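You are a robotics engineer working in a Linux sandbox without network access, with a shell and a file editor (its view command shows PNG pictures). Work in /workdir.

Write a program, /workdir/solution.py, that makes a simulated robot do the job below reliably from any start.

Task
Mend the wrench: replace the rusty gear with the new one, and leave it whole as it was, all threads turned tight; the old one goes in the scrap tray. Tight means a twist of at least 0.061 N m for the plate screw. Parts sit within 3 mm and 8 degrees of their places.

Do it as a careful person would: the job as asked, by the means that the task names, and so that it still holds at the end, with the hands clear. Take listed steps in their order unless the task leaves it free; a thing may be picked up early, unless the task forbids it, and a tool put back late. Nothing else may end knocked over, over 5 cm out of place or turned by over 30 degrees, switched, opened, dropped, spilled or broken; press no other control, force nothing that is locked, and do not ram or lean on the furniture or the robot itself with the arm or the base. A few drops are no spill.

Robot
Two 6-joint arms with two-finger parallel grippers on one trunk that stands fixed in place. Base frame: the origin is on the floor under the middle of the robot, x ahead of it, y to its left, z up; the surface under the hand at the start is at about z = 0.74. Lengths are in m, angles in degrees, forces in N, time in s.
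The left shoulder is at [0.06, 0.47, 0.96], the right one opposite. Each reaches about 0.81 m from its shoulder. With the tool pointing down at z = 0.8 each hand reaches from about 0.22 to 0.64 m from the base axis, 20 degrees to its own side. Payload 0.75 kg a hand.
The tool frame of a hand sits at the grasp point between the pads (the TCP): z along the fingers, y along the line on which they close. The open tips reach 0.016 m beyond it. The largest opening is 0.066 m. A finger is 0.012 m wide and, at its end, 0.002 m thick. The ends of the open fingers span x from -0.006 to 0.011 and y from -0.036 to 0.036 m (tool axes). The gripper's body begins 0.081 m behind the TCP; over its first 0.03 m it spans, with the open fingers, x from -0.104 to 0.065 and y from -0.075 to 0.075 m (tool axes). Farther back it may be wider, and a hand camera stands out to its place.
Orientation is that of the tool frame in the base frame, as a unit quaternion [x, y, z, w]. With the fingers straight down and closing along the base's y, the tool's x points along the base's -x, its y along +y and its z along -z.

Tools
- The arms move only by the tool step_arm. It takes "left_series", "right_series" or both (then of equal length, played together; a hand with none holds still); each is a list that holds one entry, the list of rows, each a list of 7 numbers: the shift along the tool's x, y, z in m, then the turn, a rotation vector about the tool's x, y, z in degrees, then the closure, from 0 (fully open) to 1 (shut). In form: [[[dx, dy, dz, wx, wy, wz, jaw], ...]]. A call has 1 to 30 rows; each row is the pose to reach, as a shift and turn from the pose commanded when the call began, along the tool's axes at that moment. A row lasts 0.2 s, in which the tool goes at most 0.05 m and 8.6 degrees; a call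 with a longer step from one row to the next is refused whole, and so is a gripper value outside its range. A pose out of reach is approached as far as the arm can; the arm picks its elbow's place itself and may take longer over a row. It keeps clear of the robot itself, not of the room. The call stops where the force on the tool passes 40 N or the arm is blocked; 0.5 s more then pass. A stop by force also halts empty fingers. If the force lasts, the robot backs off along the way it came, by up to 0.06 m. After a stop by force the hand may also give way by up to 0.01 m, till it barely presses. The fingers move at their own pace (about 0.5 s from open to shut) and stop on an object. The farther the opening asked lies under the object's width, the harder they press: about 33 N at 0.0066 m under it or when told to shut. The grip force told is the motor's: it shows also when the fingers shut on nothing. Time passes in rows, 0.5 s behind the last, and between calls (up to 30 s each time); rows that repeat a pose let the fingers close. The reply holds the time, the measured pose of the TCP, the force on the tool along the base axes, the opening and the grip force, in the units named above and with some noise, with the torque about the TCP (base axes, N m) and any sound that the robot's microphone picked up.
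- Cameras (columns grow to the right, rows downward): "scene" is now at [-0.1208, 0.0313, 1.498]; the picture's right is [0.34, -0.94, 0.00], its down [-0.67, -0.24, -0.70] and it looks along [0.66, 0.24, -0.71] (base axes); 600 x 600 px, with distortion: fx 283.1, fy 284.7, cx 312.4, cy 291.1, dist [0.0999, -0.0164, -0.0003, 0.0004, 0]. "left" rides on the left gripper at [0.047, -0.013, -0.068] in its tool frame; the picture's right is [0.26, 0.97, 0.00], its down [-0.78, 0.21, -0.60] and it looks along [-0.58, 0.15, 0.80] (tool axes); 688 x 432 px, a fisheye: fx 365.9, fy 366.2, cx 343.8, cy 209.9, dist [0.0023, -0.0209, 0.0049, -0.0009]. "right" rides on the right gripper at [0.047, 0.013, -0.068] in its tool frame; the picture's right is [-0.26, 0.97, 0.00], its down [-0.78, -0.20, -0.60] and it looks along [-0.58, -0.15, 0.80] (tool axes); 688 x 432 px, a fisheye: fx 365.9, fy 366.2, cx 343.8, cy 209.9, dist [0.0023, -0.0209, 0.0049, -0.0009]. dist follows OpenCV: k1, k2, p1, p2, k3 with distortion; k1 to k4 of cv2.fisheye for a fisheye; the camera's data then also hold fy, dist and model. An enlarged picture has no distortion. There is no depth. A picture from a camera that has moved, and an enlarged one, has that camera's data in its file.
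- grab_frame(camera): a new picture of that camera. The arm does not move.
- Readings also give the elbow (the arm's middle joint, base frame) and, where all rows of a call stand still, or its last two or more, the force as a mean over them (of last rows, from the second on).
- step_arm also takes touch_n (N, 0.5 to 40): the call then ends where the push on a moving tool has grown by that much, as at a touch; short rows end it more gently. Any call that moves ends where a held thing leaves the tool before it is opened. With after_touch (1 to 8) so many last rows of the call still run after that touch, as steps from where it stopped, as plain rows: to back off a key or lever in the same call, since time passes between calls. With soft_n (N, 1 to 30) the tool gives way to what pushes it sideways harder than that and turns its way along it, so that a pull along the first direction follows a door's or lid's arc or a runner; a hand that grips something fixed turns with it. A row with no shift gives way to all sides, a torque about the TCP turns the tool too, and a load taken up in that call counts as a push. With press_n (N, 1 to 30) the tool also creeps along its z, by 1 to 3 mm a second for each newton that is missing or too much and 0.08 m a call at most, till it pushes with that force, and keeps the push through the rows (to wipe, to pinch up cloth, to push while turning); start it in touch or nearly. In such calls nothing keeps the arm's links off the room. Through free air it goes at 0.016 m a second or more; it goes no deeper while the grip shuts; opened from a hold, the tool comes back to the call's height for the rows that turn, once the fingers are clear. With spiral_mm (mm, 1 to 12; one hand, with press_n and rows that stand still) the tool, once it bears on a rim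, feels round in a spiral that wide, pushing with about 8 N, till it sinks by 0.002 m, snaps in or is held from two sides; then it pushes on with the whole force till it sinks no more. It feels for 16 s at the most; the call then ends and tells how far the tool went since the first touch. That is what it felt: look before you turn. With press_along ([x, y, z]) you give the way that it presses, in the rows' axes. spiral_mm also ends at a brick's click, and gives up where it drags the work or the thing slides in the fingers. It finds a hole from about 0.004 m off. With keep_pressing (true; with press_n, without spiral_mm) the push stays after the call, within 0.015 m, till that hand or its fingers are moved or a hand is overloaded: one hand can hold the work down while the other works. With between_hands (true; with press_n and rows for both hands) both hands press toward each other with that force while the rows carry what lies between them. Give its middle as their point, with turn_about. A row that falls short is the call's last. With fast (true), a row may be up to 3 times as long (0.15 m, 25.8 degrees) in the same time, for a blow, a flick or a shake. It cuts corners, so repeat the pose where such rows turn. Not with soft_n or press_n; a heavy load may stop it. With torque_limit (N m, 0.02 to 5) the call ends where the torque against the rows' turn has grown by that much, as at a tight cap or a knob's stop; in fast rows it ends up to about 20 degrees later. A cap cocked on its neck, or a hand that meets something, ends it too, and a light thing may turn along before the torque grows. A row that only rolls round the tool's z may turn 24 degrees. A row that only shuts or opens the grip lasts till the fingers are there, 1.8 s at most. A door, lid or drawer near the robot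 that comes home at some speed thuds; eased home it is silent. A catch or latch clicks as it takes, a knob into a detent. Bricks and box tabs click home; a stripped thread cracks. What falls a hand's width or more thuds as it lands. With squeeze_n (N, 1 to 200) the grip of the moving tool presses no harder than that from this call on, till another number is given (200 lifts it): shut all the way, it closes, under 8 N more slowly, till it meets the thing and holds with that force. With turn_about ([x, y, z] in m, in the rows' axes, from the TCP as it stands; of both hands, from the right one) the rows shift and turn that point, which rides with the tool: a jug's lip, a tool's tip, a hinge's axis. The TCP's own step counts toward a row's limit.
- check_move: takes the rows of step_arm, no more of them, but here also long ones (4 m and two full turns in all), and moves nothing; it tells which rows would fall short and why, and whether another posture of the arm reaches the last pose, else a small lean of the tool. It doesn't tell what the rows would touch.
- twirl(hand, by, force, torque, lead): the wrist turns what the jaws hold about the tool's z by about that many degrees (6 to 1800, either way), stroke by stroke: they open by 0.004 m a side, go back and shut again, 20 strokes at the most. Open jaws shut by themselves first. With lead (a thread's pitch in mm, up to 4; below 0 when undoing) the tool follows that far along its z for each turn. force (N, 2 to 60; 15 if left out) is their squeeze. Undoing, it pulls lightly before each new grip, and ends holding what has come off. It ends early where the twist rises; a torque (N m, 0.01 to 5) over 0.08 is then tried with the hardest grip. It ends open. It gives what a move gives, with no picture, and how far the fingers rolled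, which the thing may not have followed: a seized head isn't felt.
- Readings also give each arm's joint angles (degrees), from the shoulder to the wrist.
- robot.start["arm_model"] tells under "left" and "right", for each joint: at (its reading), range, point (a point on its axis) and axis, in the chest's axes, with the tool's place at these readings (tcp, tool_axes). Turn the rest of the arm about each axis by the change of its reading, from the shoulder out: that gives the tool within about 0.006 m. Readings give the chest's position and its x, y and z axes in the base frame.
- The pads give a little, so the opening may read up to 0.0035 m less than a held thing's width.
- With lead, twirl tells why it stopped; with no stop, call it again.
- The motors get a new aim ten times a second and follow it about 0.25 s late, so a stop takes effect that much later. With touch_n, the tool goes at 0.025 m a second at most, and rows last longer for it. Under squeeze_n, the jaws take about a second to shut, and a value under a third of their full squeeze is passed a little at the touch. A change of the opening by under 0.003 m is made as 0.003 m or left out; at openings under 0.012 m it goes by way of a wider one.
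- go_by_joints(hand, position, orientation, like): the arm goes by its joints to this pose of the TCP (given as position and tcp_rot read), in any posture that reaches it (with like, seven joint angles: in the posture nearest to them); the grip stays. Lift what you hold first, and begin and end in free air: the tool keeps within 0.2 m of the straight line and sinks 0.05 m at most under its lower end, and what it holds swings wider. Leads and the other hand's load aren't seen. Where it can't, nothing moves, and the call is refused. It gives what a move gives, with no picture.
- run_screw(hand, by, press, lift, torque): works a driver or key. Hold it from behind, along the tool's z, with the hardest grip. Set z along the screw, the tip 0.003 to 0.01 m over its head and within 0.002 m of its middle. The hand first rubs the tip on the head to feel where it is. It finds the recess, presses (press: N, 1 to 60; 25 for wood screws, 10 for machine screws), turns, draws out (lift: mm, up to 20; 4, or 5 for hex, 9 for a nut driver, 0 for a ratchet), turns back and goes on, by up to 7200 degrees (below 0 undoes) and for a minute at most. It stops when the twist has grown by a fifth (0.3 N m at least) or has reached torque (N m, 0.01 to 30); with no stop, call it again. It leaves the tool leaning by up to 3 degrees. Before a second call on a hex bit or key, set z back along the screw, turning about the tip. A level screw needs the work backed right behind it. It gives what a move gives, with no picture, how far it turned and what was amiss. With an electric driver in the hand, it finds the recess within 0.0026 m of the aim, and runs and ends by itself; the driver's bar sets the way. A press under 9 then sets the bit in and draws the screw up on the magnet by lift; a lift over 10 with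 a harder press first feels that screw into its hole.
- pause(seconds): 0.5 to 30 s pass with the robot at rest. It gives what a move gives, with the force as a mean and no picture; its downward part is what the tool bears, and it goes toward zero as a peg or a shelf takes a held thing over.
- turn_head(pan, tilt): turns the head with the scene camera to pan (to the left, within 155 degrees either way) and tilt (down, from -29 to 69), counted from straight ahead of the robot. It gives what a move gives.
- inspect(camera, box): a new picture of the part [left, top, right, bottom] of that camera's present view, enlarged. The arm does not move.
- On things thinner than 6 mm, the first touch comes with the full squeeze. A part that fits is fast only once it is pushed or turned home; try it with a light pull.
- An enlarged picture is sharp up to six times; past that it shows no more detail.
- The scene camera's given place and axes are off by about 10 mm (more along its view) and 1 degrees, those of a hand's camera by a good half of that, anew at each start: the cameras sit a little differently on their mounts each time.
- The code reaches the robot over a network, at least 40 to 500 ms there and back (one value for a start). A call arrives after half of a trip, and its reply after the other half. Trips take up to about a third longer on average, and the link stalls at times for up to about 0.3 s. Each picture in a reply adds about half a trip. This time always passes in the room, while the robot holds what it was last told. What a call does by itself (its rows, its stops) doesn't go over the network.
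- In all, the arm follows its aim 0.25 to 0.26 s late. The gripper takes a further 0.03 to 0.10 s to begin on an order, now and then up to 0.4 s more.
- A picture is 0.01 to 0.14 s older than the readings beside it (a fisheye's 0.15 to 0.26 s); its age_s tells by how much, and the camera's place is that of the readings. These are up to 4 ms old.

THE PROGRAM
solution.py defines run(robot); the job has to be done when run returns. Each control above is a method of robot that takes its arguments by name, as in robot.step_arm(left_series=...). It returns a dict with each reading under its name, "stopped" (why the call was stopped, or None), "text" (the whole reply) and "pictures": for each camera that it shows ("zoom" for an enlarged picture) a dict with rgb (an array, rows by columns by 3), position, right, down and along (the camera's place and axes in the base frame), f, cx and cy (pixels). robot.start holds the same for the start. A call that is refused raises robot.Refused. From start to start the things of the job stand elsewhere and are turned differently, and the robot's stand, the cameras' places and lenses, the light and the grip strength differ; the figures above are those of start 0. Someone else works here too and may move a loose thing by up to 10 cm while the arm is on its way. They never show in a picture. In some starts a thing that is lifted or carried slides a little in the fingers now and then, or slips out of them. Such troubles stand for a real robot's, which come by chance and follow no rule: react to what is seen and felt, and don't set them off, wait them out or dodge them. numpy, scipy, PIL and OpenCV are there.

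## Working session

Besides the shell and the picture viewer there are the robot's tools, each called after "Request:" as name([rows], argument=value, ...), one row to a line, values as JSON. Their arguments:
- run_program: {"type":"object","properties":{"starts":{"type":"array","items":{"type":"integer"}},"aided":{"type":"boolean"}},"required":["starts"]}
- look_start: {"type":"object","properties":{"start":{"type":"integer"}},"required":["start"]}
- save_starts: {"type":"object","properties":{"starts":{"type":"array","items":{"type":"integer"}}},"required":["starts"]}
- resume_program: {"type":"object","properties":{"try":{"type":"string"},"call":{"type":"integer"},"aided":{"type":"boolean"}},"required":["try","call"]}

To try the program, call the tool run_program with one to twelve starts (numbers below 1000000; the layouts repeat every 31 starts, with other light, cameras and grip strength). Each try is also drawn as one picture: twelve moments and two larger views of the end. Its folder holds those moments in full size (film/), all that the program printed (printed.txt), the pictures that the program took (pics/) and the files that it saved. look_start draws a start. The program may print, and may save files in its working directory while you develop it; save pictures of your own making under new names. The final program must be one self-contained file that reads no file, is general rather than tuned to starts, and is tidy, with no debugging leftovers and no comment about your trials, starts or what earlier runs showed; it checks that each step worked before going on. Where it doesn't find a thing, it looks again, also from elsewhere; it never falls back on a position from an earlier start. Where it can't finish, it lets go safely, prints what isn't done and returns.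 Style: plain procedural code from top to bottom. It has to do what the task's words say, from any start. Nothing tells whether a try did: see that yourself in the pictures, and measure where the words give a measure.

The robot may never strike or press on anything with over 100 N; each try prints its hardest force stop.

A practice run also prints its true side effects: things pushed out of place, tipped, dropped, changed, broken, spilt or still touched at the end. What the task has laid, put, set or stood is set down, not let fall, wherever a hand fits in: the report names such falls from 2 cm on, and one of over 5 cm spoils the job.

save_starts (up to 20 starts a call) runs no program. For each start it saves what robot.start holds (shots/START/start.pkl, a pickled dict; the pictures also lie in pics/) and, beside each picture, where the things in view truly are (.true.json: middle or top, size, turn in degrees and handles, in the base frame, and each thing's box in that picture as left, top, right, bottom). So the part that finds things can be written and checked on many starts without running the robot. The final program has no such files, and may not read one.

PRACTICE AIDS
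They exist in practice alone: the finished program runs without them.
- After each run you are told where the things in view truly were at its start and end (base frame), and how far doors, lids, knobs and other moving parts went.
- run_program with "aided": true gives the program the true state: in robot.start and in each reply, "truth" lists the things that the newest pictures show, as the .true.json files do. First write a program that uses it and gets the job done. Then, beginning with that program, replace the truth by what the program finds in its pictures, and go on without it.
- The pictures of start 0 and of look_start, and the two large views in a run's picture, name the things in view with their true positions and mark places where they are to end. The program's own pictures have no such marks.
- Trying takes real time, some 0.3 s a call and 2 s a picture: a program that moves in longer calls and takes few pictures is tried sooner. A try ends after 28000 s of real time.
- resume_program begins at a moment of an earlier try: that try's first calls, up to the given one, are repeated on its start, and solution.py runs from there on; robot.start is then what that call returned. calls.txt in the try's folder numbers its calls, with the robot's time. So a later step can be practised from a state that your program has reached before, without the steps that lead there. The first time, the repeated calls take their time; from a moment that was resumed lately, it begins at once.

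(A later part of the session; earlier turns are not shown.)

```bash
cd /workdir && ls; wc -l src/*; cat src/a_math.py src/b_shape.py
```

```text
dev
pics
runs
shots
solution.py
src
src_v1
src_v2
start0
   95 src/a_math.py
  110 src/b_shape.py
  171 src/c_fit.py
   45 src/d_kin.py
   63 src/e_things.py
  329 src/f_arm.py
  192 src/g_eye.py
  361 src/h_job.py
 1366 total
from types import SimpleNamespace

import cv2
import numpy as np
from scipy.linalg import block_diag
from scipy.ndimage import gaussian_filter1d, maximum_filter1d
from scipy.signal import fftconvolve
from scipy.spatial import ConvexHull, KDTree
from scipy.spatial.transform import Rotation

MM = 0.001
DEG = np.pi / 180
UP = np.array([0.0, 0.0, 1.0])


# ---------------------------------------------------------------- poses

def turn(vector):
    return Rotation.from_rotvec(vector).as_matrix()


def turn_vector(matrix):
    return Rotation.from_matrix(matrix[:3, :3]).as_rotvec()


def frame(place=(0, 0, 0), axes=None):
    pose = np.eye(4)
    pose[:3, 3] = place
    if axes is not None:
        pose[:3, :3] = axes
    return pose


def yawed(degrees):
    return frame(axes=turn(UP * degrees * DEG))


def inverse(pose):
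    return frame(-pose[:3, :3].T @ pose[:3, 3], pose[:3, :3].T)


def carry(pose, points):
    return np.asarray(points, float) @ pose[:3, :3].T + pose[:3, 3]


def nudged(pose, step):
    """The pose shifted, and turned about its own origin, along its parent's axes."""
    return frame(pose[:3, 3] + step[:3], turn(step[3:]) @ pose[:3, :3])


def gap(goal, pose):
    """The step that nudges pose onto goal."""
    return np.r_[goal[:3, 3] - pose[:3, 3], turn_vector(goal[:3, :3] @ pose[:3, :3].T)]


def unit(vectors):
    return vectors / (np.linalg.norm(vectors, axis=-1, keepdims=True) + 1e-12)


def squared_up(axes):
    u, _, v = np.linalg.svd(axes)
    return u @ v


def spread(shift_mm, turn_deg):
    """A pose covariance from standard deviations, one number or three for each half."""
    return np.diag(np.r_[np.ones(3) * shift_mm * MM, np.ones(3) * turn_deg * DEG] ** 2)


# ---------------------------------------------------------------- cameras

def told_camera(picture):
    axes = np.array([picture["right"], picture["down"], picture["along"]]).T
    return frame(picture["position"], squared_up(axes))


def project(picture, points):
    """Pixels of points given in the camera's own axes."""
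    x, y, z = np.moveaxis(np.asarray(points, float), -1, 0)
    k = picture.get("dist")
    if picture.get("model") == "fisheye":
        r = np.hypot(x, y) + 1e-12
        angle = np.arctan2(r, z)
        scale = angle * np.polyval([k[3], k[2], k[1], k[0], 1], np.minimum(angle, 1.3) ** 2) / r
        x, y = x * scale, y * scale
    else:
        x, y = x / np.maximum(z, 1e-4), y / np.maximum(z, 1e-4)
        if k is not None:
            r2 = np.minimum(x * x + y * y, 3.0)
            scale = np.polyval([k[4], k[1], k[0], 1], r2)
            x, y = (x * scale + 2 * k[2] * x * y + k[3] * (r2 + 2 * x * x),
                    y * scale + 2 * k[3] * x * y + k[2] * (r2 + 2 * y * y))
    return np.stack([picture["f"] * x + picture["cx"] - 0.5,
                     picture.get("fy", picture["f"]) * y + picture["cy"] - 0.5], -1)


# ---------------------------------------------------------------- shapes
# A shape is a list of pieces. A piece has edge samples (point, tangent, the normals of the two
# faces that meet there, fillet, look as an outline, look as a crease) and may hide what is behind it.

NONE, WOOD, MAT, RED, DARK, LIGHT, ANY, RUST = range(8)


def disc(radius, count=48):
    angle = (np.arange(count) + 0.5) * 2 * np.pi / count
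    return radius * np.stack([np.cos(angle), np.sin(angle)], 1)


def oblong(x0, x1, y0, y1):
    return np.array([[x0, y0], [x1, y0], [x1, y1], [x0, y1]])


def pear(big, small, length):
    """The outline round a circle at the origin and a smaller one that lies length along -y."""
    lean = np.arcsin((big - small) / length)
    upper = np.linspace(-lean, np.pi + lean, 40)
    lower = np.linspace(np.pi + lean, 2 * np.pi - lean, 30)
    return np.vstack([big * np.stack([np.cos(upper), np.sin(upper)], 1),
                      small * np.stack([np.cos(lower), np.sin(lower)], 1) - [0, length]])


def edge(a, b, first, second, outline, crease=NONE, fillet=0.0, pitch=1.5 * MM):
    a, b = np.asarray(a, float), np.asarray(b, float)
    count = int(np.linalg.norm(b - a) / pitch + 0.437) or 1
    points = a + (np.arange(count)[:, None] + 0.5) / count * (b - a)
    rest = np.r_[unit(b - a), first, second, fillet, outline, crease]
    return np.hstack([points, np.tile(rest, (count, 1))])


def piece(edges=(), corners=None):
    part = {"edges": np.vstack([np.zeros((0, 15)), *edges])}
    if corners is not None:
        part.update(corners=corners, planes=np.unique(ConvexHull(corners).equations.round(7), axis=0),
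                    middle=corners.mean(0), reach=np.linalg.norm(corners - corners.mean(0), axis=1).max())
    return part


def bare(shape):
    """The shape without edges: it only hides what is behind it."""
    return [{**part, **piece()} for part in shape]


def solids(shape):
    return [part for part in shape if "corners" in part]


def prism(outline, z0, z1, top=NONE, side=NONE, foot=NONE, crease=NONE, fillet=0.0, pitch=1.5 * MM):
    """An upright convex prism; top, side, foot and crease tell how those edges look."""
    along = unit(np.roll(outline, -1, 0) - outline)
    normal = np.stack([along[:, 1], -along[:, 0], 0 * along[:, 0]], 1)
    before = np.roll(normal, 1, 0)
    core = outline - fillet * ((normal + before) / (1 + np.sum(normal * before, 1))[:, None])[:, :2]
    low, high = z0 + fillet, z1 - fillet
    edges = []
    for a, b, n, m in zip(core, np.roll(core, -1, 0), normal, before):
        edges.append(edge([*a, high], [*b, high], UP, n, top, crease, fillet, pitch))
        edges.append(edge([*a, low], [*b, low], -UP, n, foot, NONE, fillet, pitch))
        edges.append(edge([*a, low], [*a, high], m, n, side, NONE, fillet, pitch))
    edges = [e for e in edges if e[0, 13] or e[0, 14]]
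    return piece(edges, np.array([[*p, z] for p in outline for z in (z0, z1)]))


def line_on_top(outline, z, look, pitch=1.5 * MM, closed=True):
    """A level line, such as a hole's rim; look tells how its inside differs from its outside."""
    edges = []
    for a, b in list(zip(outline, np.roll(outline, -1, 0)))[:None if closed else -1]:
        out = unit(np.array([b[1] - a[1], a[0] - b[0], 0]))
        edges.append(edge([*a, z], [*b, z], UP, unit(UP + 0.01 * out), NONE, look, 0.0, pitch))
    return piece(edges)


def facing_edges(shape, pose, eye):
    """The edge samples of a shape that face the eye: points, tangents, outward directions, looks."""
    table = np.vstack([p["edges"] for p in shape])
    points, tangent, first, second = (table[:, i:i + 3] for i in (0, 3, 6, 9))
    sight = unit(carry(inverse(pose), eye) - points)
    a, b = np.sum(sight * first, 1), np.sum(sight * second, 1)
    outline = (a > 0) != (b > 0)
    look = np.where(outline, table[:, 13], np.where(a > 0, table[:, 14], NONE)).astype(int)
    out = unit(np.cross(tangent, sight))
    out *= np.sign(np.sum(out * np.where(outline[:, None], first + second, second - first), 1))[:, None]
    points = points + table[:, 12:13] * np.where(outline[:, None], out, unit(first + second))
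    return carry(pose, points), tangent @ pose[:3, :3].T, out @ pose[:3, :3].T, look


def hidden(points, eye, shape, pose):
    """Which points lie behind the shape, seen from the eye."""
    back = inverse(pose)
    points, eye = carry(back, points), carry(back, eye)
    ray = eye - points
    sight = unit(ray)
    result = np.zeros(len(points), bool)
    for part in solids(shape):
        to_eye = eye - part["middle"]
        near = np.flatnonzero((sight @ to_eye) ** 2 > to_eye @ to_eye - part["reach"] ** 2)
        if not len(near):
            continue
        height = points[near] @ part["planes"][:, :3].T + part["planes"][:, 3]
        rate = ray[near] @ part["planes"][:, :3].T + 1e-15
        crossing = -height / rate
        enter = np.where(rate < 0, crossing, 0).max(1, initial=0)
        leave = np.where(rate > 0, crossing, 1).min(1, initial=1)
        result[near] |= enter < leave
    return result
```

```bash
cd /workdir && cat src/c_fit.py src/d_kin.py src/e_things.py
```

```text
# ---------------------------------------------------------------- fitting shapes to pictures

def edge_strength(strip, look):
    """How much each place along the strips (inside to outside) looks like the wanted edge, 0 to 1."""
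    slope = gaussian_filter1d(strip, 1.0, axis=1, order=1, mode="nearest")
    padded = np.pad(strip, ((0, 0), (3, 3), (0, 0)), mode="edge")
    inner, outer = padded[:, :-6] + 4, padded[:, 6:] + 4
    level = np.maximum(inner.mean(2), outer.mean(2)) + 12
    red, green, blue = np.moveaxis(slope, 2, 0)
    light = slope.mean(2)
    warm_in, warm_out = (np.log(c[..., 0] / c[..., 2]) for c in (inner, outer))
    red_in, red_out = (np.log(c[..., 0] / c[..., 1]) for c in (inner, outer))
    size = np.linalg.norm(slope, axis=2) / np.sqrt(3)
    choices = {WOOD: (0.6 * (blue - red), (warm_in > 0.05) & (warm_out < 0.05)),
               MAT: (0.6 * (red - blue), (warm_in < -0.1) & (warm_out > warm_in + 0.2)),
               RED: (0.6 * (green - red), (red_in > 0.55) & (inner[..., 0] > 35)),
               RUST: (0.7 * (blue - red), (warm_in > 0.25) & (warm_out < warm_in - 0.2)),
               DARK: (light, True), LIGHT: (-light, True), ANY: (size, True)}
    response = np.zeros(size.shape)
    strength = np.zeros(size.shape)
    for kind, (value, fits) in choices.items():
        rows = look == kind
        response[rows] = value[rows]
        contrast = np.maximum(value * fits / level, 0)[rows]
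        strength[rows] = contrast ** 2 / (contrast ** 2 + 0.06 ** 2)
    return response, strength


def edge_candidates(image, pixels, normals, look, reach):
    """For each sample, the offsets (px) and strengths of the likeliest edges along its normal."""
    steps = np.arange(-reach - 2, reach + 3)
    across = normals[:, ::-1] * [1, -1]
    strip = 0
    for aside in (-2, -1, 0, 1, 2):
        at = (pixels + aside * across)[:, None] + steps[:, None] * normals[:, None]
        strip = strip + cv2.remap(image, at.astype(np.float32), None, cv2.INTER_LINEAR,
                                  borderMode=cv2.BORDER_REPLICATE) / 5
    response, strength = edge_strength(strip, look)
    strength[(response < maximum_filter1d(response, 3, axis=1)) | (strength < 0.08)] = 0
    strength[:, :2] = strength[:, -2:] = 0
    best = np.clip(np.argsort(-strength, 1)[:, :4], 1, len(steps) - 2)
    left, mid, right = (np.take_along_axis(response, best + i, 1) for i in (-1, 0, 1))
    fine = np.clip(0.5 * (right - left) / np.maximum(2 * mid - left - right, 1e-6), -0.5, 0.5)
    return steps[best] + fine, np.take_along_axis(strength, best, 1)


def samples_in_view(picture, camera, shape, pose, blockers):
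    """The edge samples that the picture should show, with their pixels, normals and pixel gradients."""
    if not shape:
        return None
    eye = camera[:3, 3]
    points, tangent, out, look = facing_edges(shape, pose, eye)
    back = inverse(camera)
    pixels = project(picture, carry(back, points))
    size = np.array(picture["rgb"].shape[1::-1])
    index = np.flatnonzero((look != NONE) & np.all((pixels > 4) & (pixels < size - 5), 1)
                           & (carry(back, points)[:, 2] > 0.01))
    margin = np.linalg.norm(points[index] - eye, axis=1)[:, None] * 3 / picture["f"] * out[index]
    lifted = points[index] + 1.5 * MM * unit(eye - points[index])
    covered = np.zeros(len(index), bool)
    for other, other_pose in blockers:
        outside, inside = np.split(hidden(np.vstack([lifted + margin, lifted - margin]), eye, other, other_pose), 2)
        covered |= outside if other_pose is pose else outside | inside
    index = index[~covered]
    if not len(index):
        return None
    points, pixels = points[index], pixels[index]
    slopes = np.stack([project(picture, carry(back, points + 1e-5 * axis)) - pixels for axis in np.eye(3)], 2) / 1e-5
    normals = unit(np.einsum("nij,nj->ni", slopes, tangent[index]))[:, ::-1] * [1, -1]
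    normals *= np.sign(np.einsum("ni,nij,nj->n", normals, slopes, out[index]))[:, None]
    keep = np.sort(np.unique(np.c_[pixels // 4, np.round(normals)].astype(int), axis=0, return_index=True)[1])
    return {"points": points[keep], "pixels": pixels[keep], "normals": normals[keep],
            "look": look[index][keep], "gradient": np.einsum("ni,nij->nj", normals, slopes)[keep]}


def settle(rows, offsets, strengths, step, widths):
    """Soft matching of samples to edges, from wide to narrow; step is in units of the prior."""
    for width in widths:
        miss = offsets - (rows @ step)[:, None]
        weight = strengths * np.exp(-0.5 * (miss / width) ** 2)
        weight /= weight.sum(1, keepdims=True) + 0.25
        noise = max(2.0, width) ** 2
        normal = rows.T @ (rows * weight.sum(1)[:, None]) / noise + np.eye(len(step))
        step = np.linalg.solve(normal, rows.T @ (weight * offsets).sum(1) / noise)
    miss = offsets - (rows @ step)[:, None]
    match = (strengths * np.exp(-0.5 * (miss / widths[-1]) ** 2)).max(1)
    return step, normal, match


def best_step(rows, offsets, strengths, step, doubt):
    """The step that puts most samples on edges, tried from several draws of the prior."""
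    widths = np.geomspace(max(doubt / 2, 1.5), 1.0, 9)
    starts = [step]
    if doubt > 3:
        draws = np.random.default_rng(0).normal(size=(1500, len(step)))
        some = slice(None, None, len(rows) // 250 + 1)
        miss = offsets[some] - (draws @ rows[some].T)[:, :, None]
        score = (strengths[some] / (1 + (miss / (doubt / 4)) ** 2)).max(2).sum(1)
        starts += list(draws[np.argsort(-score)[:8]])
    results = [settle(rows, offsets, strengths, s, widths if i == 0 else widths[2:]) for i, s in enumerate(starts)]
    return max(results, key=lambda r: r[2].sum() - r[0] @ r[0])


def root_of(covariance):
    values, vectors = np.linalg.eigh(covariance)
    keep = values > 1e-12
    return vectors[:, keep] * np.sqrt(values[keep])


def poses_after(things, roots, step):
    """Each thing's pose on the board after the step, and the axes of what it is on."""
    poses, axes = {None: frame()}, {}
    while len(axes) < len(things):
        for name, thing in things.items():
            if name not in poses and thing["on"] in poses:
                poses[name] = poses[thing["on"]] @ nudged(thing["pose"], roots[name] @ step)
                axes[name] = poses[thing["on"]][:3, :3]
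    return poses, axes


def pixel_slopes(seen, name, things, roots, poses, axes):
    """How the samples move across their edges with the step, if they are fixed to this thing."""
    rows = 0
    while name is not None:
        lever = np.cross(seen["points"] - poses[name][:3, 3], seen["gradient"])
        rows = rows + np.hstack([seen["gradient"] @ axes[name], lever @ axes[name]]) @ roots[name]
        name = things[name]["on"]
    return rows


def fit(pictures, things):
    """Fit the poses of the things to pictures taken by the thing named "camera", or from their own "eye".

    A thing has a shape, the name of the thing it is on, its pose there and a doubt (covariance).
    Returns for each its pose and doubt, how many samples were shown, and the share that met an edge.
    """
    images = [p["rgb"].astype(np.float32) for p in pictures]
    roots = dict(zip(things, np.split(block_diag(*[root_of(t["doubt"]) for t in things.values()]), len(things))))
    step = np.zeros(roots["camera"].shape[1])
    normal, owners, match, doubt = np.eye(len(step)), np.array([""]), np.zeros(1), None
    for _ in range(7):
        poses, axes = poses_after(things, roots, step)
        blockers = [(t["shape"], poses[n]) for n, t in things.items() if t["shape"]]
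        batches = []
        for picture, image in zip(pictures, images):
            for name, thing in things.items():
                seen = samples_in_view(picture, picture.get("eye", poses["camera"]), thing["shape"], poses[name], blockers)
                if seen:
                    rows, own = (pixel_slopes(seen, n, things, roots, poses, axes) for n in (name, "camera"))
                    batches.append((name, image, seen, rows - own))
        if not batches:
            break
        rows = np.vstack([b[3] for b in batches])
        owners = np.concatenate([[b[0]] * len(b[3]) for b in batches])
        doubts = [doubt or np.median(np.linalg.norm(b[3], axis=1)) for b in batches]
        found = [edge_candidates(image, seen["pixels"], seen["normals"], seen["look"], int(np.clip(2.5 * d, 5, 90)))
                 for (_, image, seen, _), d in zip(batches, doubts)]
        offsets = np.vstack([f[0] for f in found]) + (rows @ step)[:, None]
        before = step
        step, normal, match = best_step(rows, offsets, np.vstack([f[1] for f in found]), step, max(doubts))
        moved = np.abs(rows @ (step - before)).max()
        if moved < 1 and max(doubts) <= 3:
            break
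        doubt = min(max(doubts) / 2, max(moved / 3, 2))
    covariance = np.linalg.inv(normal)
    return {name: {"pose": nudged(thing["pose"], roots[name] @ step),
                   "doubt": roots[name] @ covariance @ roots[name].T,
                   "shown": int(np.sum(owners == name)),
                   "share": np.sum(match[owners == name] > 0.2) / max(np.sum(owners == name), 20)}
            for name, thing in things.items()}

# ---------------------------------------------------------------- arm kinematics

JOINTS = [0, 1, 3, 4, 5, 6]


def arm_of(start, hand):
    model = start["arm_model"][hand]
    chest = frame(start["chest position"], squared_up(np.array(start["chest axes"]).T))
    return {"at": np.array(model["at"])[JOINTS] * DEG,
            "range": np.array(model["range"])[JOINTS] * DEG,
            "point": carry(chest, np.array(model["point"])[JOINTS]),
            "axis": unit(np.array(model["axis"])[JOINTS]) @ chest[:3, :3].T,
            "tool": chest @ frame(model["tcp"], squared_up(np.array(model["tool_axes"]).T))}


def forward(arm, angles):
    """The tool's pose at these joint angles, and its Jacobian."""
    pose, axes, points = np.eye(4), [], []
    spins = turn(arm["axis"] * (angles - arm["at"])[:, None])
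    for axis, point, spin in zip(arm["axis"], arm["point"], spins):
        axes.append(pose[:3, :3] @ axis)
        points.append(carry(pose, point))
        pose = pose @ frame(point - spin @ point, spin)
    pose = pose @ arm["tool"]
    return pose, np.hstack([np.cross(axes, pose[:3, 3] - np.array(points)), axes]).T


def angles_for(arm, goal, angles):
    """The joint angles nearest to the given ones that put the tool at, or near, the goal."""
    for _ in range(50):
        pose, jacobian = forward(arm, angles)
        error = gap(goal, pose)
        if np.abs(error).max() < 1e-6:
            break
        change = np.linalg.solve(jacobian.T @ jacobian + 1e-7 * np.eye(6), jacobian.T @ error)
        angles = np.clip(angles + change * min(1, 0.25 / np.abs(change).max()), *arm["range"].T)
    return angles


def overreach(arm, goal):
    """How far the wrist lies beyond easy reach, with the tool at the goal."""
    shoulder, elbow, wrist = arm["point"][[1, 2, 4]]
    reach = 0.978 * (np.linalg.norm(elbow - shoulder) + np.linalg.norm(wrist - elbow))
    return np.linalg.norm(carry(goal @ inverse(arm["tool"]), wrist) - shoulder) - reach


# ---------------------------------------------------------------- the things of the job
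# The board's frame has its origin on the mat under the gear's axis; the wrench's handle lies along -y.

MAT_EDGE = oblong(-123, 193, -428.5, 288) * MM
STEM = np.array([0, -29.25, 0]) * MM
BODY_TOP, PLATE_TOP = 28 * MM, 32 * MM


def block(x0, x1, y0, y1, height):
    return prism(oblong(x0, x1, y0, y1) * MM, 0, height * MM, WOOD, WOOD, WOOD, fillet=0.9 * MM)


def finger(side):
    tip = np.array([[-1.46, -0.06, 16], [8.57, -0.06, 16], [8.57, 1.64, 16], [-1.46, 1.64, 16]])
    root = tip + 40 * np.array([[-0.354, 0.099, -1], [0.115, 0.099, -1], [0.197, 0.446, -1], [-0.354, 0.446, -1]])
    heel = np.array([[-32, 0, -62], [22, 0, -62], [22, 45, -62], [-32, 45, -62], [18, 26, -30]])
    tip, root, heel = (c * [MM, side * MM, MM] for c in (tip, root, heel))
    normal = unit(np.cross(np.roll(tip, -1, 0) - tip, root - tip))
    normal *= np.sign(np.sum(normal * (tip - tip.mean(0)), 1))[:, None]
    edges = [edge(tip[i], tip[(i + 1) % 4], UP, normal[i], DARK, pitch=0.5 * MM) for i in range(4)]
    edges += [edge(tip[i], root[i], normal[i - 1], normal[i], DARK, pitch=MM) for i in range(4)]
    return [piece(edges, np.vstack([tip, root])), piece([], np.vstack([root, heel]))]


def gear(outline, facet):
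    angle = np.arange(96) * np.pi / 48
    zigzag = np.tile([21.77, 20.4], 48)[:, None] * np.stack([np.cos(angle), np.sin(angle)], 1)
    facets = [line_on_top(carry(yawed(yaw), [[out, -6, 0], [out, 6, 0]])[:, :2] * MM, z * MM, facet, 0.75 * MM, False)
              for yaw in (0, 90, 180, 270) for out, z in ((8.15, 55), (9.5, 53.6))]
    return [prism(oblong(-9.5, 9.5, -9.5, 9.5) * MM, 34 * MM, (54.8 if outline else 53.4) * MM, outline, outline, fillet=1.5 * MM),
            prism(disc(13.15 * MM, 24), 21.7 * MM, 34 * MM), prism(disc(20 * MM, 24), 0, 21.2 * MM),
            line_on_top(zigzag * MM, 21.7 * MM, facet), *facets]


BOARD = [line_on_top(MAT_EDGE, 0, MAT, pitch=8 * MM),
         block(32.65, 43.6, -8, 16, 11), block(-43.6, -32.65, -8, 16, 11), block(-10, 10, 32.7, 42.7, 11),
         block(14.8, 25.5, -247.4, -223.4, 11), block(-25.5, -14.8, -247.4, -223.4, 11),
         block(-10, 10, -282, -272, 11), block(83, 107, -270, -205, 9),
         block(-110, -50, 107, 113, 8), block(-110, -50, 167, 173, 8)]
BODY = [prism(pear(32, 23, 45.1) * MM, 0, BODY_TOP, top=ANY, crease=ANY),
        prism(oblong(-14, 14, -270, -68) * MM, 0, 25 * MM),
        line_on_top(np.array([[-12.95, -24], [-12.95, -35.9], [12.95, -35.9], [12.95, -24]]) * MM, BODY_TOP, DARK, closed=False)]
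PAWL = [prism(oblong(-2.35, 2.35, -3.6, 3.6) * MM, BODY_TOP, 41.2 * MM, top=ANY, side=ANY, crease=ANY, pitch=0.6 * MM),
        line_on_top(oblong(-1.55, 1.55, -2.8, 2.8) * MM, 42 * MM, ANY, pitch=0.6 * MM)]
PLATE = [prism(pear(30, 21, 45.1) * MM, 0, 4 * MM, top=ANY, foot=ANY), prism(disc(17.5 * MM, 24), 4 * MM, 12 * MM)]
LEVER = [prism(disc(7 * MM), 0.3 * MM, 13 * MM, RED, RED, fillet=0.5 * MM, pitch=MM),
         prism(np.array([[-2.4, -24.9], [2.4, -24.9], [3.95, -5], [-3.95, -5]]) * MM, 0.3 * MM, 13 * MM, RED, RED,
               fillet=0.5 * MM, pitch=MM)]
SCREW = [prism(disc(4.25 * MM, 32), 0, 4.5 * MM, top=ANY, side=ANY, foot=ANY, crease=ANY, fillet=0.4 * MM, pitch=0.5 * MM),
         prism(disc(2.45 * MM, 16), -12.5 * MM, 0, side=ANY, pitch=0.5 * MM), line_on_top(disc(2.15 * MM, 24), 4.5 * MM, ANY, 0.5 * MM)]
TRAY = [prism(np.vstack([disc(10 * MM, 16)[4 * i:4 * i + 4] + corner for i, corner in
                         enumerate(oblong(40, -40, 47.5, -47.5) * MM)]), 0, 28 * MM, top=RED, foot=RED, fillet=MM, pitch=3 * MM)]
FINGERS = {side: finger(side) for side in (-1, 1)}
SHAPES = {"board": BOARD, "body": BODY, "pawl": PAWL, "plate": PLATE, "lever": LEVER, "tray": TRAY,
          "near screw": SCREW, "far screw": SCREW, "rusty gear": gear(RUST, NONE), "new gear": gear(NONE, ANY)}

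# What each part of the whole wrench sits on, and where.
SEATS = {"pawl": ("body", STEM), "plate": ("body", UP * BODY_TOP), "lever": ("pawl", UP * PLATE_TOP),
         "rusty gear": ("body", UP * 6 * MM), "new gear": ("body", UP * 6 * MM),
         "near screw": ("plate", np.array([-12, -50, 4]) * MM), "far screw": ("plate", np.array([12, -50, 4]) * MM)}
SCREWS = ("near screw", "far screw")
```

```bash
cd /workdir && cat src/f_arm.py src/g_eye.py
```

```text
# ---------------------------------------------------------------- the robot and its errors
# cell.errors holds the left arm's joint offsets and sag, its camera's mount and the board's pose.
# A joint only moves once its command leads it by cell.slack, give or take its FRICTION.

cell = SimpleNamespace()
OFFSET, SAG, MOUNT, PLACE = (slice(i, i + 6) for i in (0, 6, 12, 18))
ERROR_SIZES = np.r_[np.array([2, 2, 2, 2.5, 2, 2.5, 0.01, 1, 1, 1, 1, 0.01]) * DEG,
                    np.full(3, 6 * MM), np.full(3, 0.7 * DEG), np.full(3, 15 * MM), np.array([0.1, 0.1, 1.5]) * DEG]
SLACK = np.array([0, -0.7, 0.25, 0.25, -0.47, 0]) * DEG
FRICTION = np.array([0.37, 0.88, 0.6, 0.25, 0.37, 0.45]) * DEG
LAG_PER_NEWTON = np.array([0, 0.1, 0.075, 0, 0, 0]) * DEG
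JOINT_EASE = np.array([0.15, 20, 0.4, 20, 20, 20]) * DEG
WIDEST, CLEAR = 66 * MM, 70 * MM
TIPS = UP * 16 * MM
DOWN = frame(axes=np.diag([-1.0, 1.0, -1.0]))


class Unfinished(Exception):
    """A step that did not work."""


class Dropped(Exception):
    """The held thing has left the fingers."""


def order(control, **arguments):
    cell.reading = getattr(cell.robot, control)(**arguments)
    return cell.reading


def read_pose(hand="left"):
    return frame(cell.reading[hand + "_position"], Rotation.from_quat(cell.reading[hand + "_tcp_rot"]).as_matrix())


def read_angles(hand="left"):
    """The joint readings, their rounding mended with the reading of the tool's pose."""
    angles = np.array(cell.reading[hand + "_joint angles"])[JOINTS] * DEG
    pose, jacobian = forward(cell.arms[hand], angles)
    weighted = jacobian.T * np.repeat([100, 1], 3)
    return angles + np.linalg.solve(weighted @ jacobian + np.eye(6), weighted @ gap(read_pose(hand), pose))


def read_lag():
    angles = read_angles()
    return angles_for(cell.arms["left"], cell.command["left"], angles) - angles


def opening():
    return cell.reading["left_width"]


def board_pose():
    return nudged(cell.board, cell.errors[PLACE]) @ frame(-cell.trim)


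def mount_pose():
    return nudged(cell.mount, cell.errors[MOUNT])


def weight_levers(angles):
    pose, jacobian = forward(cell.arms["left"], angles)
    return jacobian[2] + np.cross(jacobian[3:].T, pose[:3, :3] @ [-0.01, 0, -0.12])[:, 2]


def true_angles(angles):
    return angles + cell.errors[OFFSET] + cell.errors[SAG] * weight_levers(angles)


def tool_pose(angles=None):
    """Where the left tool truly is, in the board's frame."""
    angles = read_angles() if angles is None else angles
    return inverse(board_pose()) @ forward(cell.arms["left"], true_angles(angles))[0]


def angles_at(goal, near):
    """The joint readings that put the left tool at this pose in the board's frame."""
    angles = angles_for(cell.arms["left"], board_pose() @ goal, near)
    return 2 * angles - true_angles(angles)


def moved_over(lever):
    """Turns a step of a rigid body at one point into its step at the point that lies lever from there."""
    matrix = np.eye(6)
    matrix[:3, 3:] = np.cross(lever, np.eye(3))
    return matrix


def camera_model(angles):
    """The hand camera's pose in the board's frame (in the tool's, without angles) and its slopes by the errors."""
    slopes = np.zeros((6, len(ERROR_SIZES)))
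    if angles is None:
        slopes[:, MOUNT] = np.eye(6)
        return mount_pose(), slopes
    tool, jacobian = forward(cell.arms["left"], true_angles(angles))
    camera, board = tool @ mount_pose(), board_pose()
    slopes[:, OFFSET] = moved_over(camera[:3, 3] - tool[:3, 3]) @ jacobian
    slopes[:, SAG] = slopes[:, OFFSET] * weight_levers(angles)
    slopes[:, MOUNT] = np.kron(np.eye(2), tool[:3, :3])
    slopes[:, PLACE] = -moved_over(camera[:3, 3] - board[:3, 3])
    return inverse(board) @ camera, np.kron(np.eye(2), board[:3, :3].T) @ slopes


def calibrate(angles, camera):
    """Add a sighting of the hand camera's pose, and fit the errors to all sightings so far."""
    weight = np.linalg.inv(camera["doubt"] + (spread(0.05, 0.02) if angles is None else spread(0.15, 0.05)))
    cell.sightings.append((angles, camera["pose"], weight))
    for round_ in range(4):
        normal = np.diag(ERROR_SIZES ** -2.0)
        pull = -normal @ cell.errors
        for angles, pose, weight in cell.sightings:
            expected, slopes = camera_model(angles)
            miss = gap(pose, expected)
            trust = 1 / (1 + miss @ weight @ miss / 25) if round_ else 1
            normal += trust * slopes.T @ weight @ slopes
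            pull += trust * slopes.T @ weight @ miss
        cell.error_doubt = np.linalg.inv(normal)
        cell.errors = cell.errors + cell.error_doubt @ pull


# ---------------------------------------------------------------- where things are
# cell.places gives for each thing what it is on (None for the table) and its pose there.

def place_of(name):
    if name in (None, "hand"):
        return tool_pose() if name else frame()
    on, pose = cell.places[name]
    return place_of(on) @ pose


def bottom_of(name):
    """The hand, or the lowest thing of the pile that this one is part of."""
    return bottom_of(cell.places[name][0]) if name != "hand" and cell.places[name][0] else name


def attach(name, on):
    cell.places[name] = (on, inverse(place_of(on)) @ place_of(name))


def seat_of(name):
    return place_of(SEATS[name][0]) @ frame(SEATS[name][1])


def held():
    return next((name for name, (on, _) in cell.places.items() if on == "hand"), None)


def corners_of(name):
    return np.vstack([part["corners"] for part in solids(SHAPES[name])])


def working_point():
    """The foot of what the fingers hold, or else their tips, in the tool's frame."""
    return cell.places[held()][1][:3, 3] if held() else TIPS


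# ---------------------------------------------------------------- moving

def upright(place, yaw):
    return frame(place) @ yawed(yaw) @ DOWN


def raised(pose, height):
    return frame(UP * height) @ pose


def leaned(goal, axis=None):
    """The goal, leaned about the fingertips as far as the arm's reach demands: outward, or about the axis."""
    arm, tips = cell.arms["left"], frame(carry(goal, TIPS))
    outward = np.cross(tips[:3, 3] - carry(inverse(board_pose()), arm["point"][1]), UP)
    axis = unit(outward if axis is None else axis * np.sign(axis @ outward))
    for angle in np.arange(0, 40, 0.25) * DEG:
        pose = tips @ frame(axes=turn(axis * angle)) @ inverse(tips) @ goal
        if overreach(arm, board_pose() @ pose) < 0:
            break
    return pose


def play(hand, rows, end, **options):
    """Play the rows, which lead to the end pose; returns why the arm stopped, or None."""
    rows = [[*map(float, row), cell.jaw[hand]] for row in rows]
    stopped = order("step_arm", **{hand + "_series": [rows]}, **options)["stopped"]
    cell.command[hand] = read_pose(hand) if stopped else end
    if stopped and hand == "left":
        cell.slack = np.zeros(6)
    if held() and opening() < cell.grip - 4 * MM:
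        raise Dropped
    return stopped


def send(hand, poses, width=None, hold=0):
    """Command these poses of the base frame in turn; returns why the arm stopped, or None."""
    if width is not None:
        cell.jaw[hand] = 1 - width / WIDEST
    path, last = [], cell.command[hand]
    for pose in poses + poses[-1:] * hold:
        step = gap(pose, last)
        count = int(max(np.linalg.norm(step[:3]) / 0.045, np.linalg.norm(step[3:]) / (8.3 * DEG))) + 1
        path += [nudged(last, step * (i + 1) / count) for i in range(count)]
        last = pose
    for part in (path[first:first + 20] for first in range(0, len(path), 20)):
        steps = [inverse(cell.command[hand]) @ pose for pose in part]
        if play(hand, [np.r_[step[:3, 3], turn_vector(step) / DEG] for step in steps], part[-1]):
            break
    return cell.reading["stopped"]


def set_jaws(width):
    send("left", [cell.command["left"]], width)


def relax():
    """Ease the command to where no joint is about to slip."""
    send("left", [forward(cell.arms["left"], read_angles() + cell.slack)[0]])


def roll(degrees, width, **options):
    """Set the jaws, then roll the left wrist; a positive roll tightens a screw."""
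    cell.jaw["left"] = 1 - width / WIDEST
    turns = np.r_[np.linspace(0, degrees, int(abs(degrees) / 23.9) + 2), degrees]
    return play("left", [[0, 0, 0, 0, 0, t] for t in turns], cell.command["left"] @ yawed(degrees), **options)


def roll_for(goal):
    """The wrist's roll at this pose of the tool in the board's frame."""
    arm, goal = cell.arms["left"], board_pose() @ goal
    out = goal[:3, 3] - arm["point"][0]
    return np.angle(-(goal[0, 0] + 1j * goal[1, 0]) / (out[0] + 1j * out[1])) - cell.errors[OFFSET][5]


def push():
    """The upward force that the left hand reads, the joints' friction included."""
    return cell.reading.get("left_mean force", cell.reading["left_contact_force"])[2]


def note_slack(moved):
    """Learn the slack of the joints that have just moved freely, by these angles."""
    if not cell.reading["stopped"] and -11 < push() < 4.5:
        cell.slack += 0.5 * (np.abs(moved) > 0.25 * DEG) * (read_lag() - np.sign(moved) * FRICTION - cell.slack)


def glide(goal, width=None):
    """Move the left tool straight to a pose in the board's frame, allowing for the joints' friction."""
    angles, lag = read_angles(), read_lag()
    start = tool_pose(angles)
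    step = gap(goal, start)
    yaw = turn_vector(goal @ inverse(start))[2]
    yaw += 2 * np.pi * np.round((roll_for(goal) - angles[5] - yaw) / (2 * np.pi))
    step[3:] = turn_vector(yawed(-yaw / DEG) @ goal @ inverse(start))
    count = int(max(np.linalg.norm(step[:3]) / 0.025, abs(yaw) / (7.5 * DEG), np.linalg.norm(step[3:]) / (5 * DEG))) + 1
    poses = []
    for part in np.r_[np.arange(1, count), count - 0.25, count] / count:
        pose = nudged(nudged(start, step * part), np.r_[0, 0, 0, 0, 0, yaw * part])
        before, angles = angles, angles_at(pose, angles)
        share = np.clip(np.abs(angles - before) / (0.3 * DEG), 0, 1)
        lag += share * (cell.slack + np.sign(angles - before) * FRICTION - lag)
        poses.append(forward(cell.arms["left"], angles + lag)[0])
    send("left", poses, width, hold=1)
    note_slack(angles - before)


def travel(goal, width=None):
    """Go to the goal, passing over all that stands on the board."""
    load = [carry(inverse(tool_pose()) @ place_of(n), corners_of(n)) for n in cell.places if bottom_of(n) == "hand"]
    start = tool_pose()
    lacking = [CLEAR - carry(pose, np.vstack([TIPS, *load]))[:, 2].min() for pose in (start, goal)]
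    if lacking[0] > 4 * MM:
        glide(leaned(raised(start, lacking[0])))
    if lacking[1] > 4 * MM:
        glide(leaned(raised(goal, lacking[1])), width)
    glide(leaned(goal), width)
    if np.linalg.norm(miss(leaned(goal))[:3]) > 12 * MM:
        glide(leaned(goal))


def miss(goal):
    """The step from the tool to the goal, taken at the working point."""
    return gap(goal @ frame(working_point()), tool_pose() @ frame(working_point()))


def steer(goal, rise, force=0.0):
    """One small step: the tool rises (or sinks) by so much, presses down harder by force, and makes for the goal's axis.

    The wrist does most of the sideways work and the shoulder the height, since the big joints stick.
    """
    arm, angles, lag = cell.arms["left"], read_angles(), read_lag()
    step = miss(goal)
    step[2] = rise
    tool, jacobian = forward(arm, true_angles(angles))
    jacobian = np.kron(np.eye(2), board_pose()[:3, :3].T) @ moved_over(tool[:3, :3] @ working_point()) @ jacobian
    weighted = jacobian.T @ np.linalg.inv(spread(0.1, 0.5))
    change = np.linalg.solve(weighted @ jacobian + np.diag(JOINT_EASE ** -2.0), weighted @ step)
    lag[3:] = cell.slack[3:] = np.clip(0.7 * cell.slack[3:] + 0.3 * lag[3:], -1.2 * DEG, 1.2 * DEG)
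    if rise:
        brink = cell.slack[1] - np.sign(rise) * (FRICTION[1] - 0.25 * DEG)
        lag[1] = min(lag[1], brink) if rise > 0 else max(lag[1], brink)
    send("left", [forward(arm, angles + change + lag + force * LAG_PER_NEWTON)[0]], hold=2)
    note_slack((read_angles() - angles) * (np.arange(6) < 3))


def centre(goal, within=0.5 * MM):
    """Bring the working point onto the goal's axis."""
    for _ in range(4):
        if np.linalg.norm(miss(goal)[:2]) > within:
            steer(goal, 0)


def lower(goal, force=5.5, pace=3 * MM):
    """Sink along the goal's axis; returns whether the tool got there before it met something."""
    for _ in range(40):
        left = -miss(goal)[2]
        if left < 0.5 * MM:
            return True
        steer(goal, -np.clip(left / 2, min(left, pace), 4 * pace))
        if push() > force:
            break
    return False


def lift(goal, pace=8 * MM, force=20):
    """Rise along the goal's axis; returns whether the tool got there without pulling hard."""
    for _ in range(20):
        if miss(goal)[2] < 0:
            return True
        steer(goal, min(pace, miss(goal)[2] + 2 * MM))
        if push() < -force:
            break
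    return False


# ---------------------------------------------------------------- looking

def enlarged(name, picture, camera, point, radius):
    """An enlarged picture of what lies within the radius round a point."""
    seen = carry(inverse(camera), point)
    size = np.array(picture["rgb"].shape[1::-1])
    half = np.clip(picture["f"] * radius / np.linalg.norm(seen), size[0] / 12, size[1] / 2 - 1)
    middle = np.clip(project(picture, seen), half, size - half)
    return cell.robot.inspect(camera=name, box=[int(v) for v in (*(middle - half), *(middle + half))])["pictures"]["zoom"]


def from_above(picture, camera, points):
    """The colours that the picture shows at a grid of points."""
    pixels = project(picture, carry(inverse(camera), points)).astype(np.float32)
    return cv2.remap(cv2.GaussianBlur(picture["rgb"], (0, 0), 0.8), pixels, None, cv2.INTER_LINEAR).astype(float) + 3


def grid(x0, x1, y0, y1, z, pitch):
    return np.stack(np.broadcast_arrays(np.arange(x0, x1, pitch)[:, None], np.arange(y0, y1, pitch), z), -1)


def is_mat(colours):
    red, green, blue = np.moveaxis(colours, -1, 0)
    return (blue > 1.3 * red) & (green > 1.1 * red) & (blue > 40)


def has_tint(name, colours):
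    """Where the colours are those of this thing."""
    red, green, blue = np.moveaxis(colours, -1, 0)
    light = colours.mean(-1) / np.median(np.r_[colours[is_mat(colours)].ravel(), 80])
    warm = np.log(red / blue)
    return {"lever": (red > 2 * green) & (green < 1.35 * blue),
            "tray": (red > 1.6 * green) & (green > 1.35 * blue) & (light > 0.7),
            "plate": (light < 0.5) & (np.abs(warm) < 0.4),
            "new gear": (light > 1.2) & (np.abs(warm) < 0.3),
            "rusty gear": (red > 1.35 * green) & (green > 1.1 * blue) & (light < 0.9)}[name]


def blobs(mask, least=1):
    """The mask's connected parts, largest first."""
    count, labels, stats, _ = cv2.connectedComponentsWithStats(mask.astype(np.uint8))
    return [labels == i for i in sorted(range(1, count), key=lambda i: -stats[i, 4]) if stats[i, 4] >= least]


def thing(shape, on, pose, doubt=None):
    return {"shape": shape, "on": on, "pose": pose, "doubt": spread(0, 0) if doubt is None else doubt}


def flat(shift_mm, turn_deg):
    """The doubt of a thing that can only slide and turn on a level top."""
    return spread([shift_mm, shift_mm, 0], [0, 0, turn_deg])


def known_things(doubts):
    """The board, the wrench, what is held, and the loose things that have a doubt."""
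    names = [n for n in cell.places if bottom_of(n) in ("board", "body", "hand", *doubts)]
    return {n: thing(SHAPES[n], *cell.places[n], doubts.get(n)) for n in names}


def finger_things(on, outlined):
    return {f"finger {side}": thing(shape if outlined else bare(shape), on, frame([0, side * opening() / 2, 0]))
            for side, shape in FINGERS.items()}


def find_board():
    """Find the board in the scene camera; returns its rough pose in the base frame, or None."""
    picture = cell.robot.grab_frame(camera="scene")["pictures"]["scene"]
    camera = told_camera(picture)
    points = grid(0.1, 0.9, -0.7, 0.7, 0.75, 3 * MM)
    for mat in blobs(is_mat(from_above(picture, camera, points)), 8000)[:2]:
        middle, sides, angle = cv2.minAreaRect(points[mat][:, :2].astype(np.float32))
        yaw = (angle + 90 * (sides[0] > sides[1]) + 90) % 180 - 90
        close = enlarged("scene", picture, camera, [*middle, 0.75], 0.4)
        for half_turn in (0, 180):
            board = frame([*middle, 0.75]) @ yawed(yaw + half_turn) @ frame([*-MAT_EDGE.mean(0), 0])
            things = {"camera": thing([], None, inverse(board) @ camera, spread(12, 0.8)), **known_things({})}
            result = fit([close], things)
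            if result["board"]["share"] > 0.6:
                cell.overview = {**close, "eye": result["camera"]["pose"]}
                return camera @ inverse(cell.overview["eye"])
    return None


def look_at_fingers():
    picture = cell.robot.grab_frame(camera="left")["pictures"]["left"]
    camera, slopes = camera_model(None)
    fingers = finger_things(None, True)
    doubt = slopes @ cell.error_doubt @ slopes.T + spread(1, 0.3)
    result = fit([picture], {"camera": thing([], None, camera, doubt), **fingers})
    seen = min(result[name]["share"] for name in fingers) > 0.6
    if seen:
        calibrate(None, result["camera"])
    return seen


def take_pictures(point, radius):
    """The hand camera's view, and the same enlarged round a point."""
    cell.pictures = [cell.robot.grab_frame(camera="left")["pictures"]["left"]]
    if point is not None:
        cell.pictures.append(enlarged("left", cell.pictures[0], camera_model(read_angles())[0], point, radius))


def look(point=None, radius=0.05, doubts=None):
    """Look, and correct the arm's errors and the things' places. Returns the names of the things recognised.

    doubts tells for some things how far off their places may be.
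    """
    doubts = {"body": flat(0.7, 0.25), **(doubts or {})}
    cell.trim = np.zeros(3)
    take_pictures(point, radius)
    camera, slopes = camera_model(read_angles())
    result = fit(cell.pictures, {"camera": thing([], None, camera, slopes @ cell.error_doubt @ slopes.T + spread(0.5, 0.15)),
                                 "hand": thing([], "camera", inverse(mount_pose())),
                                 **finger_things("hand", False), **known_things(doubts)})
    camera = result["camera"]["pose"]
    cell.views = [{**picture, "eye": camera} for picture in cell.pictures]
    seen = [name for name in cell.places if name in result and result[name]["share"] > 0.55]
    if "board" in seen and result["board"]["shown"] > 100:
        calibrate(read_angles(), result["camera"])
    if point is not None:
        cell.trim = carry(camera @ inverse(camera_model(read_angles())[0]), point) - point
    for name in set(doubts) & {"body", *seen}:
        cell.places[name] = (cell.places[name][0], result[name]["pose"])
    return seen


def identify(name, on, guesses, doubt, views=None):
    """Fit a thing, from each guess of its pose, to the last enlarged view or the given ones. Keeps a good best fit."""
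    things = {**known_things({}), "hand": thing([], None, tool_pose()), **({} if views else finger_things("hand", False))}
    things = {n: {**t, "shape": bare(t["shape"])} for n, t in things.items() if name not in (n, t["on"])}
    things["camera"] = thing([], None, frame())
    results = [fit(views or cell.views[-1:], {**things, name: thing(SHAPES[name], on, guess, doubt)})[name] for guess in guesses]
    best = max(results, key=lambda result: result["shown"] * (result["share"] - 0.4), default=None)
    found = best is not None and best["share"] > 0.6
    if found:
        cell.places[name] = (on, best["pose"])
    return found


def patches(name, view):
    """Rough poses for a thing, from the patches of its tint in a view, largest first."""
    corners = corners_of(name)
    points = grid(-0.13, 0.19, -0.25, 0.3, min(corners[:, 2].max(), 25 * MM), 1.5 * MM)
    colours = from_above(view, view["eye"], points)
    mask = has_tint(name, colours) & (colours.max(-1) > 4)
    for other, pose in [(BODY, place_of("body")), *((t["shape"], tool_pose() @ t["pose"]) for t in finger_things(None, False).values())]:
        mask[mask] = ~hidden(points[mask], view["eye"][:3, 3], other, pose)
    area = np.prod(np.ptp(corners, axis=0)[:2]) / (1.5 * MM) ** 2
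    poses = []
    for blob in blobs(cv2.morphologyEx(mask.astype(np.uint8), cv2.MORPH_OPEN, np.ones((3, 3))), area / 8):
        middle, sides, angle = cv2.minAreaRect(points[blob][:, :2].astype(np.float32))
        if blob.sum() < 2 * area:
            poses.append(frame([*middle, 0]) @ yawed(angle + 90 * (sides[0] > sides[1])))
    return poses


def gear_guesses(place):
    """The poses at which a gear near this place would have its teeth where the last view shows them."""
    points = grid(-0.05, 0.05, -0.05, 0.05, 21.7 * MM, 0.35 * MM) + place
    ring = grid(-66, 67, -66, 67, 0, 1) @ [0.35 * MM, 0.35j * MM, 0]
    teeth = np.exp(-0.5 * ((np.abs(ring) - 21.1 * MM) / (0.5 * MM)) ** 2 - 48j * np.angle(ring))
    response = fftconvolve(np.log(from_above(cell.views[-1], cell.views[-1]["eye"], points).mean(2)), teeth, "same")
    best = np.unravel_index(np.abs(response).argmax(), response.shape)
    return [frame(points[best] - UP * 21.7 * MM) @ yawed(7.5 * i - np.angle(response[best]) / 48 / DEG) for i in range(12)]


def recognise(name, place):
    """Make out a loose thing in the last views, near this place."""
    if name.endswith("gear"):
        guesses = gear_guesses(place)
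        top = from_above(cell.views[-1], cell.views[-1]["eye"], carry(guesses[0], grid(-5, 5, -5, 5, 55, 1) * MM))
        rusty = np.median(top[..., 0] / top[..., 2]) > 1.5
        return rusty == (name == "rusty gear") and identify(name, None, guesses, flat(0.4, 0.5))
    corners = corners_of(name)
    middle = (corners.min(0) + corners.max(0)) / 2 * [1, 1, 0]
    guesses = [pose @ yawed(half_turn) @ frame(-middle) for pose in patches(name, cell.views[0]) for half_turn in (0, 180)
               if np.linalg.norm(pose[:2, 3] - place[:2]) < 45 * MM]
    return identify(name, None, guesses, flat(3, 6))


def ball_contrasts(name):
    """How plainly each face of a gear's square drive shows the detent ball; NaN for the faces turned away."""
    view, face = cell.views[-1], grid(-3.5, 3.6, 41.8, 48.9, -9.5, 0.25)[..., [0, 2, 1]] * MM
    contrasts = np.full(4, np.nan)
    for i in range(4):
        pose = place_of(name) @ yawed(90 * i)
        if unit(carry(inverse(pose), view["eye"][:3, 3]) - face[14, 14])[1] < -0.18:
            shade = np.log(from_above(view, view["eye"], carry(pose, face)))
            contrasts[i] = np.abs(shade - cv2.GaussianBlur(shade, (0, 0), 6)).mean()
    return contrasts
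```

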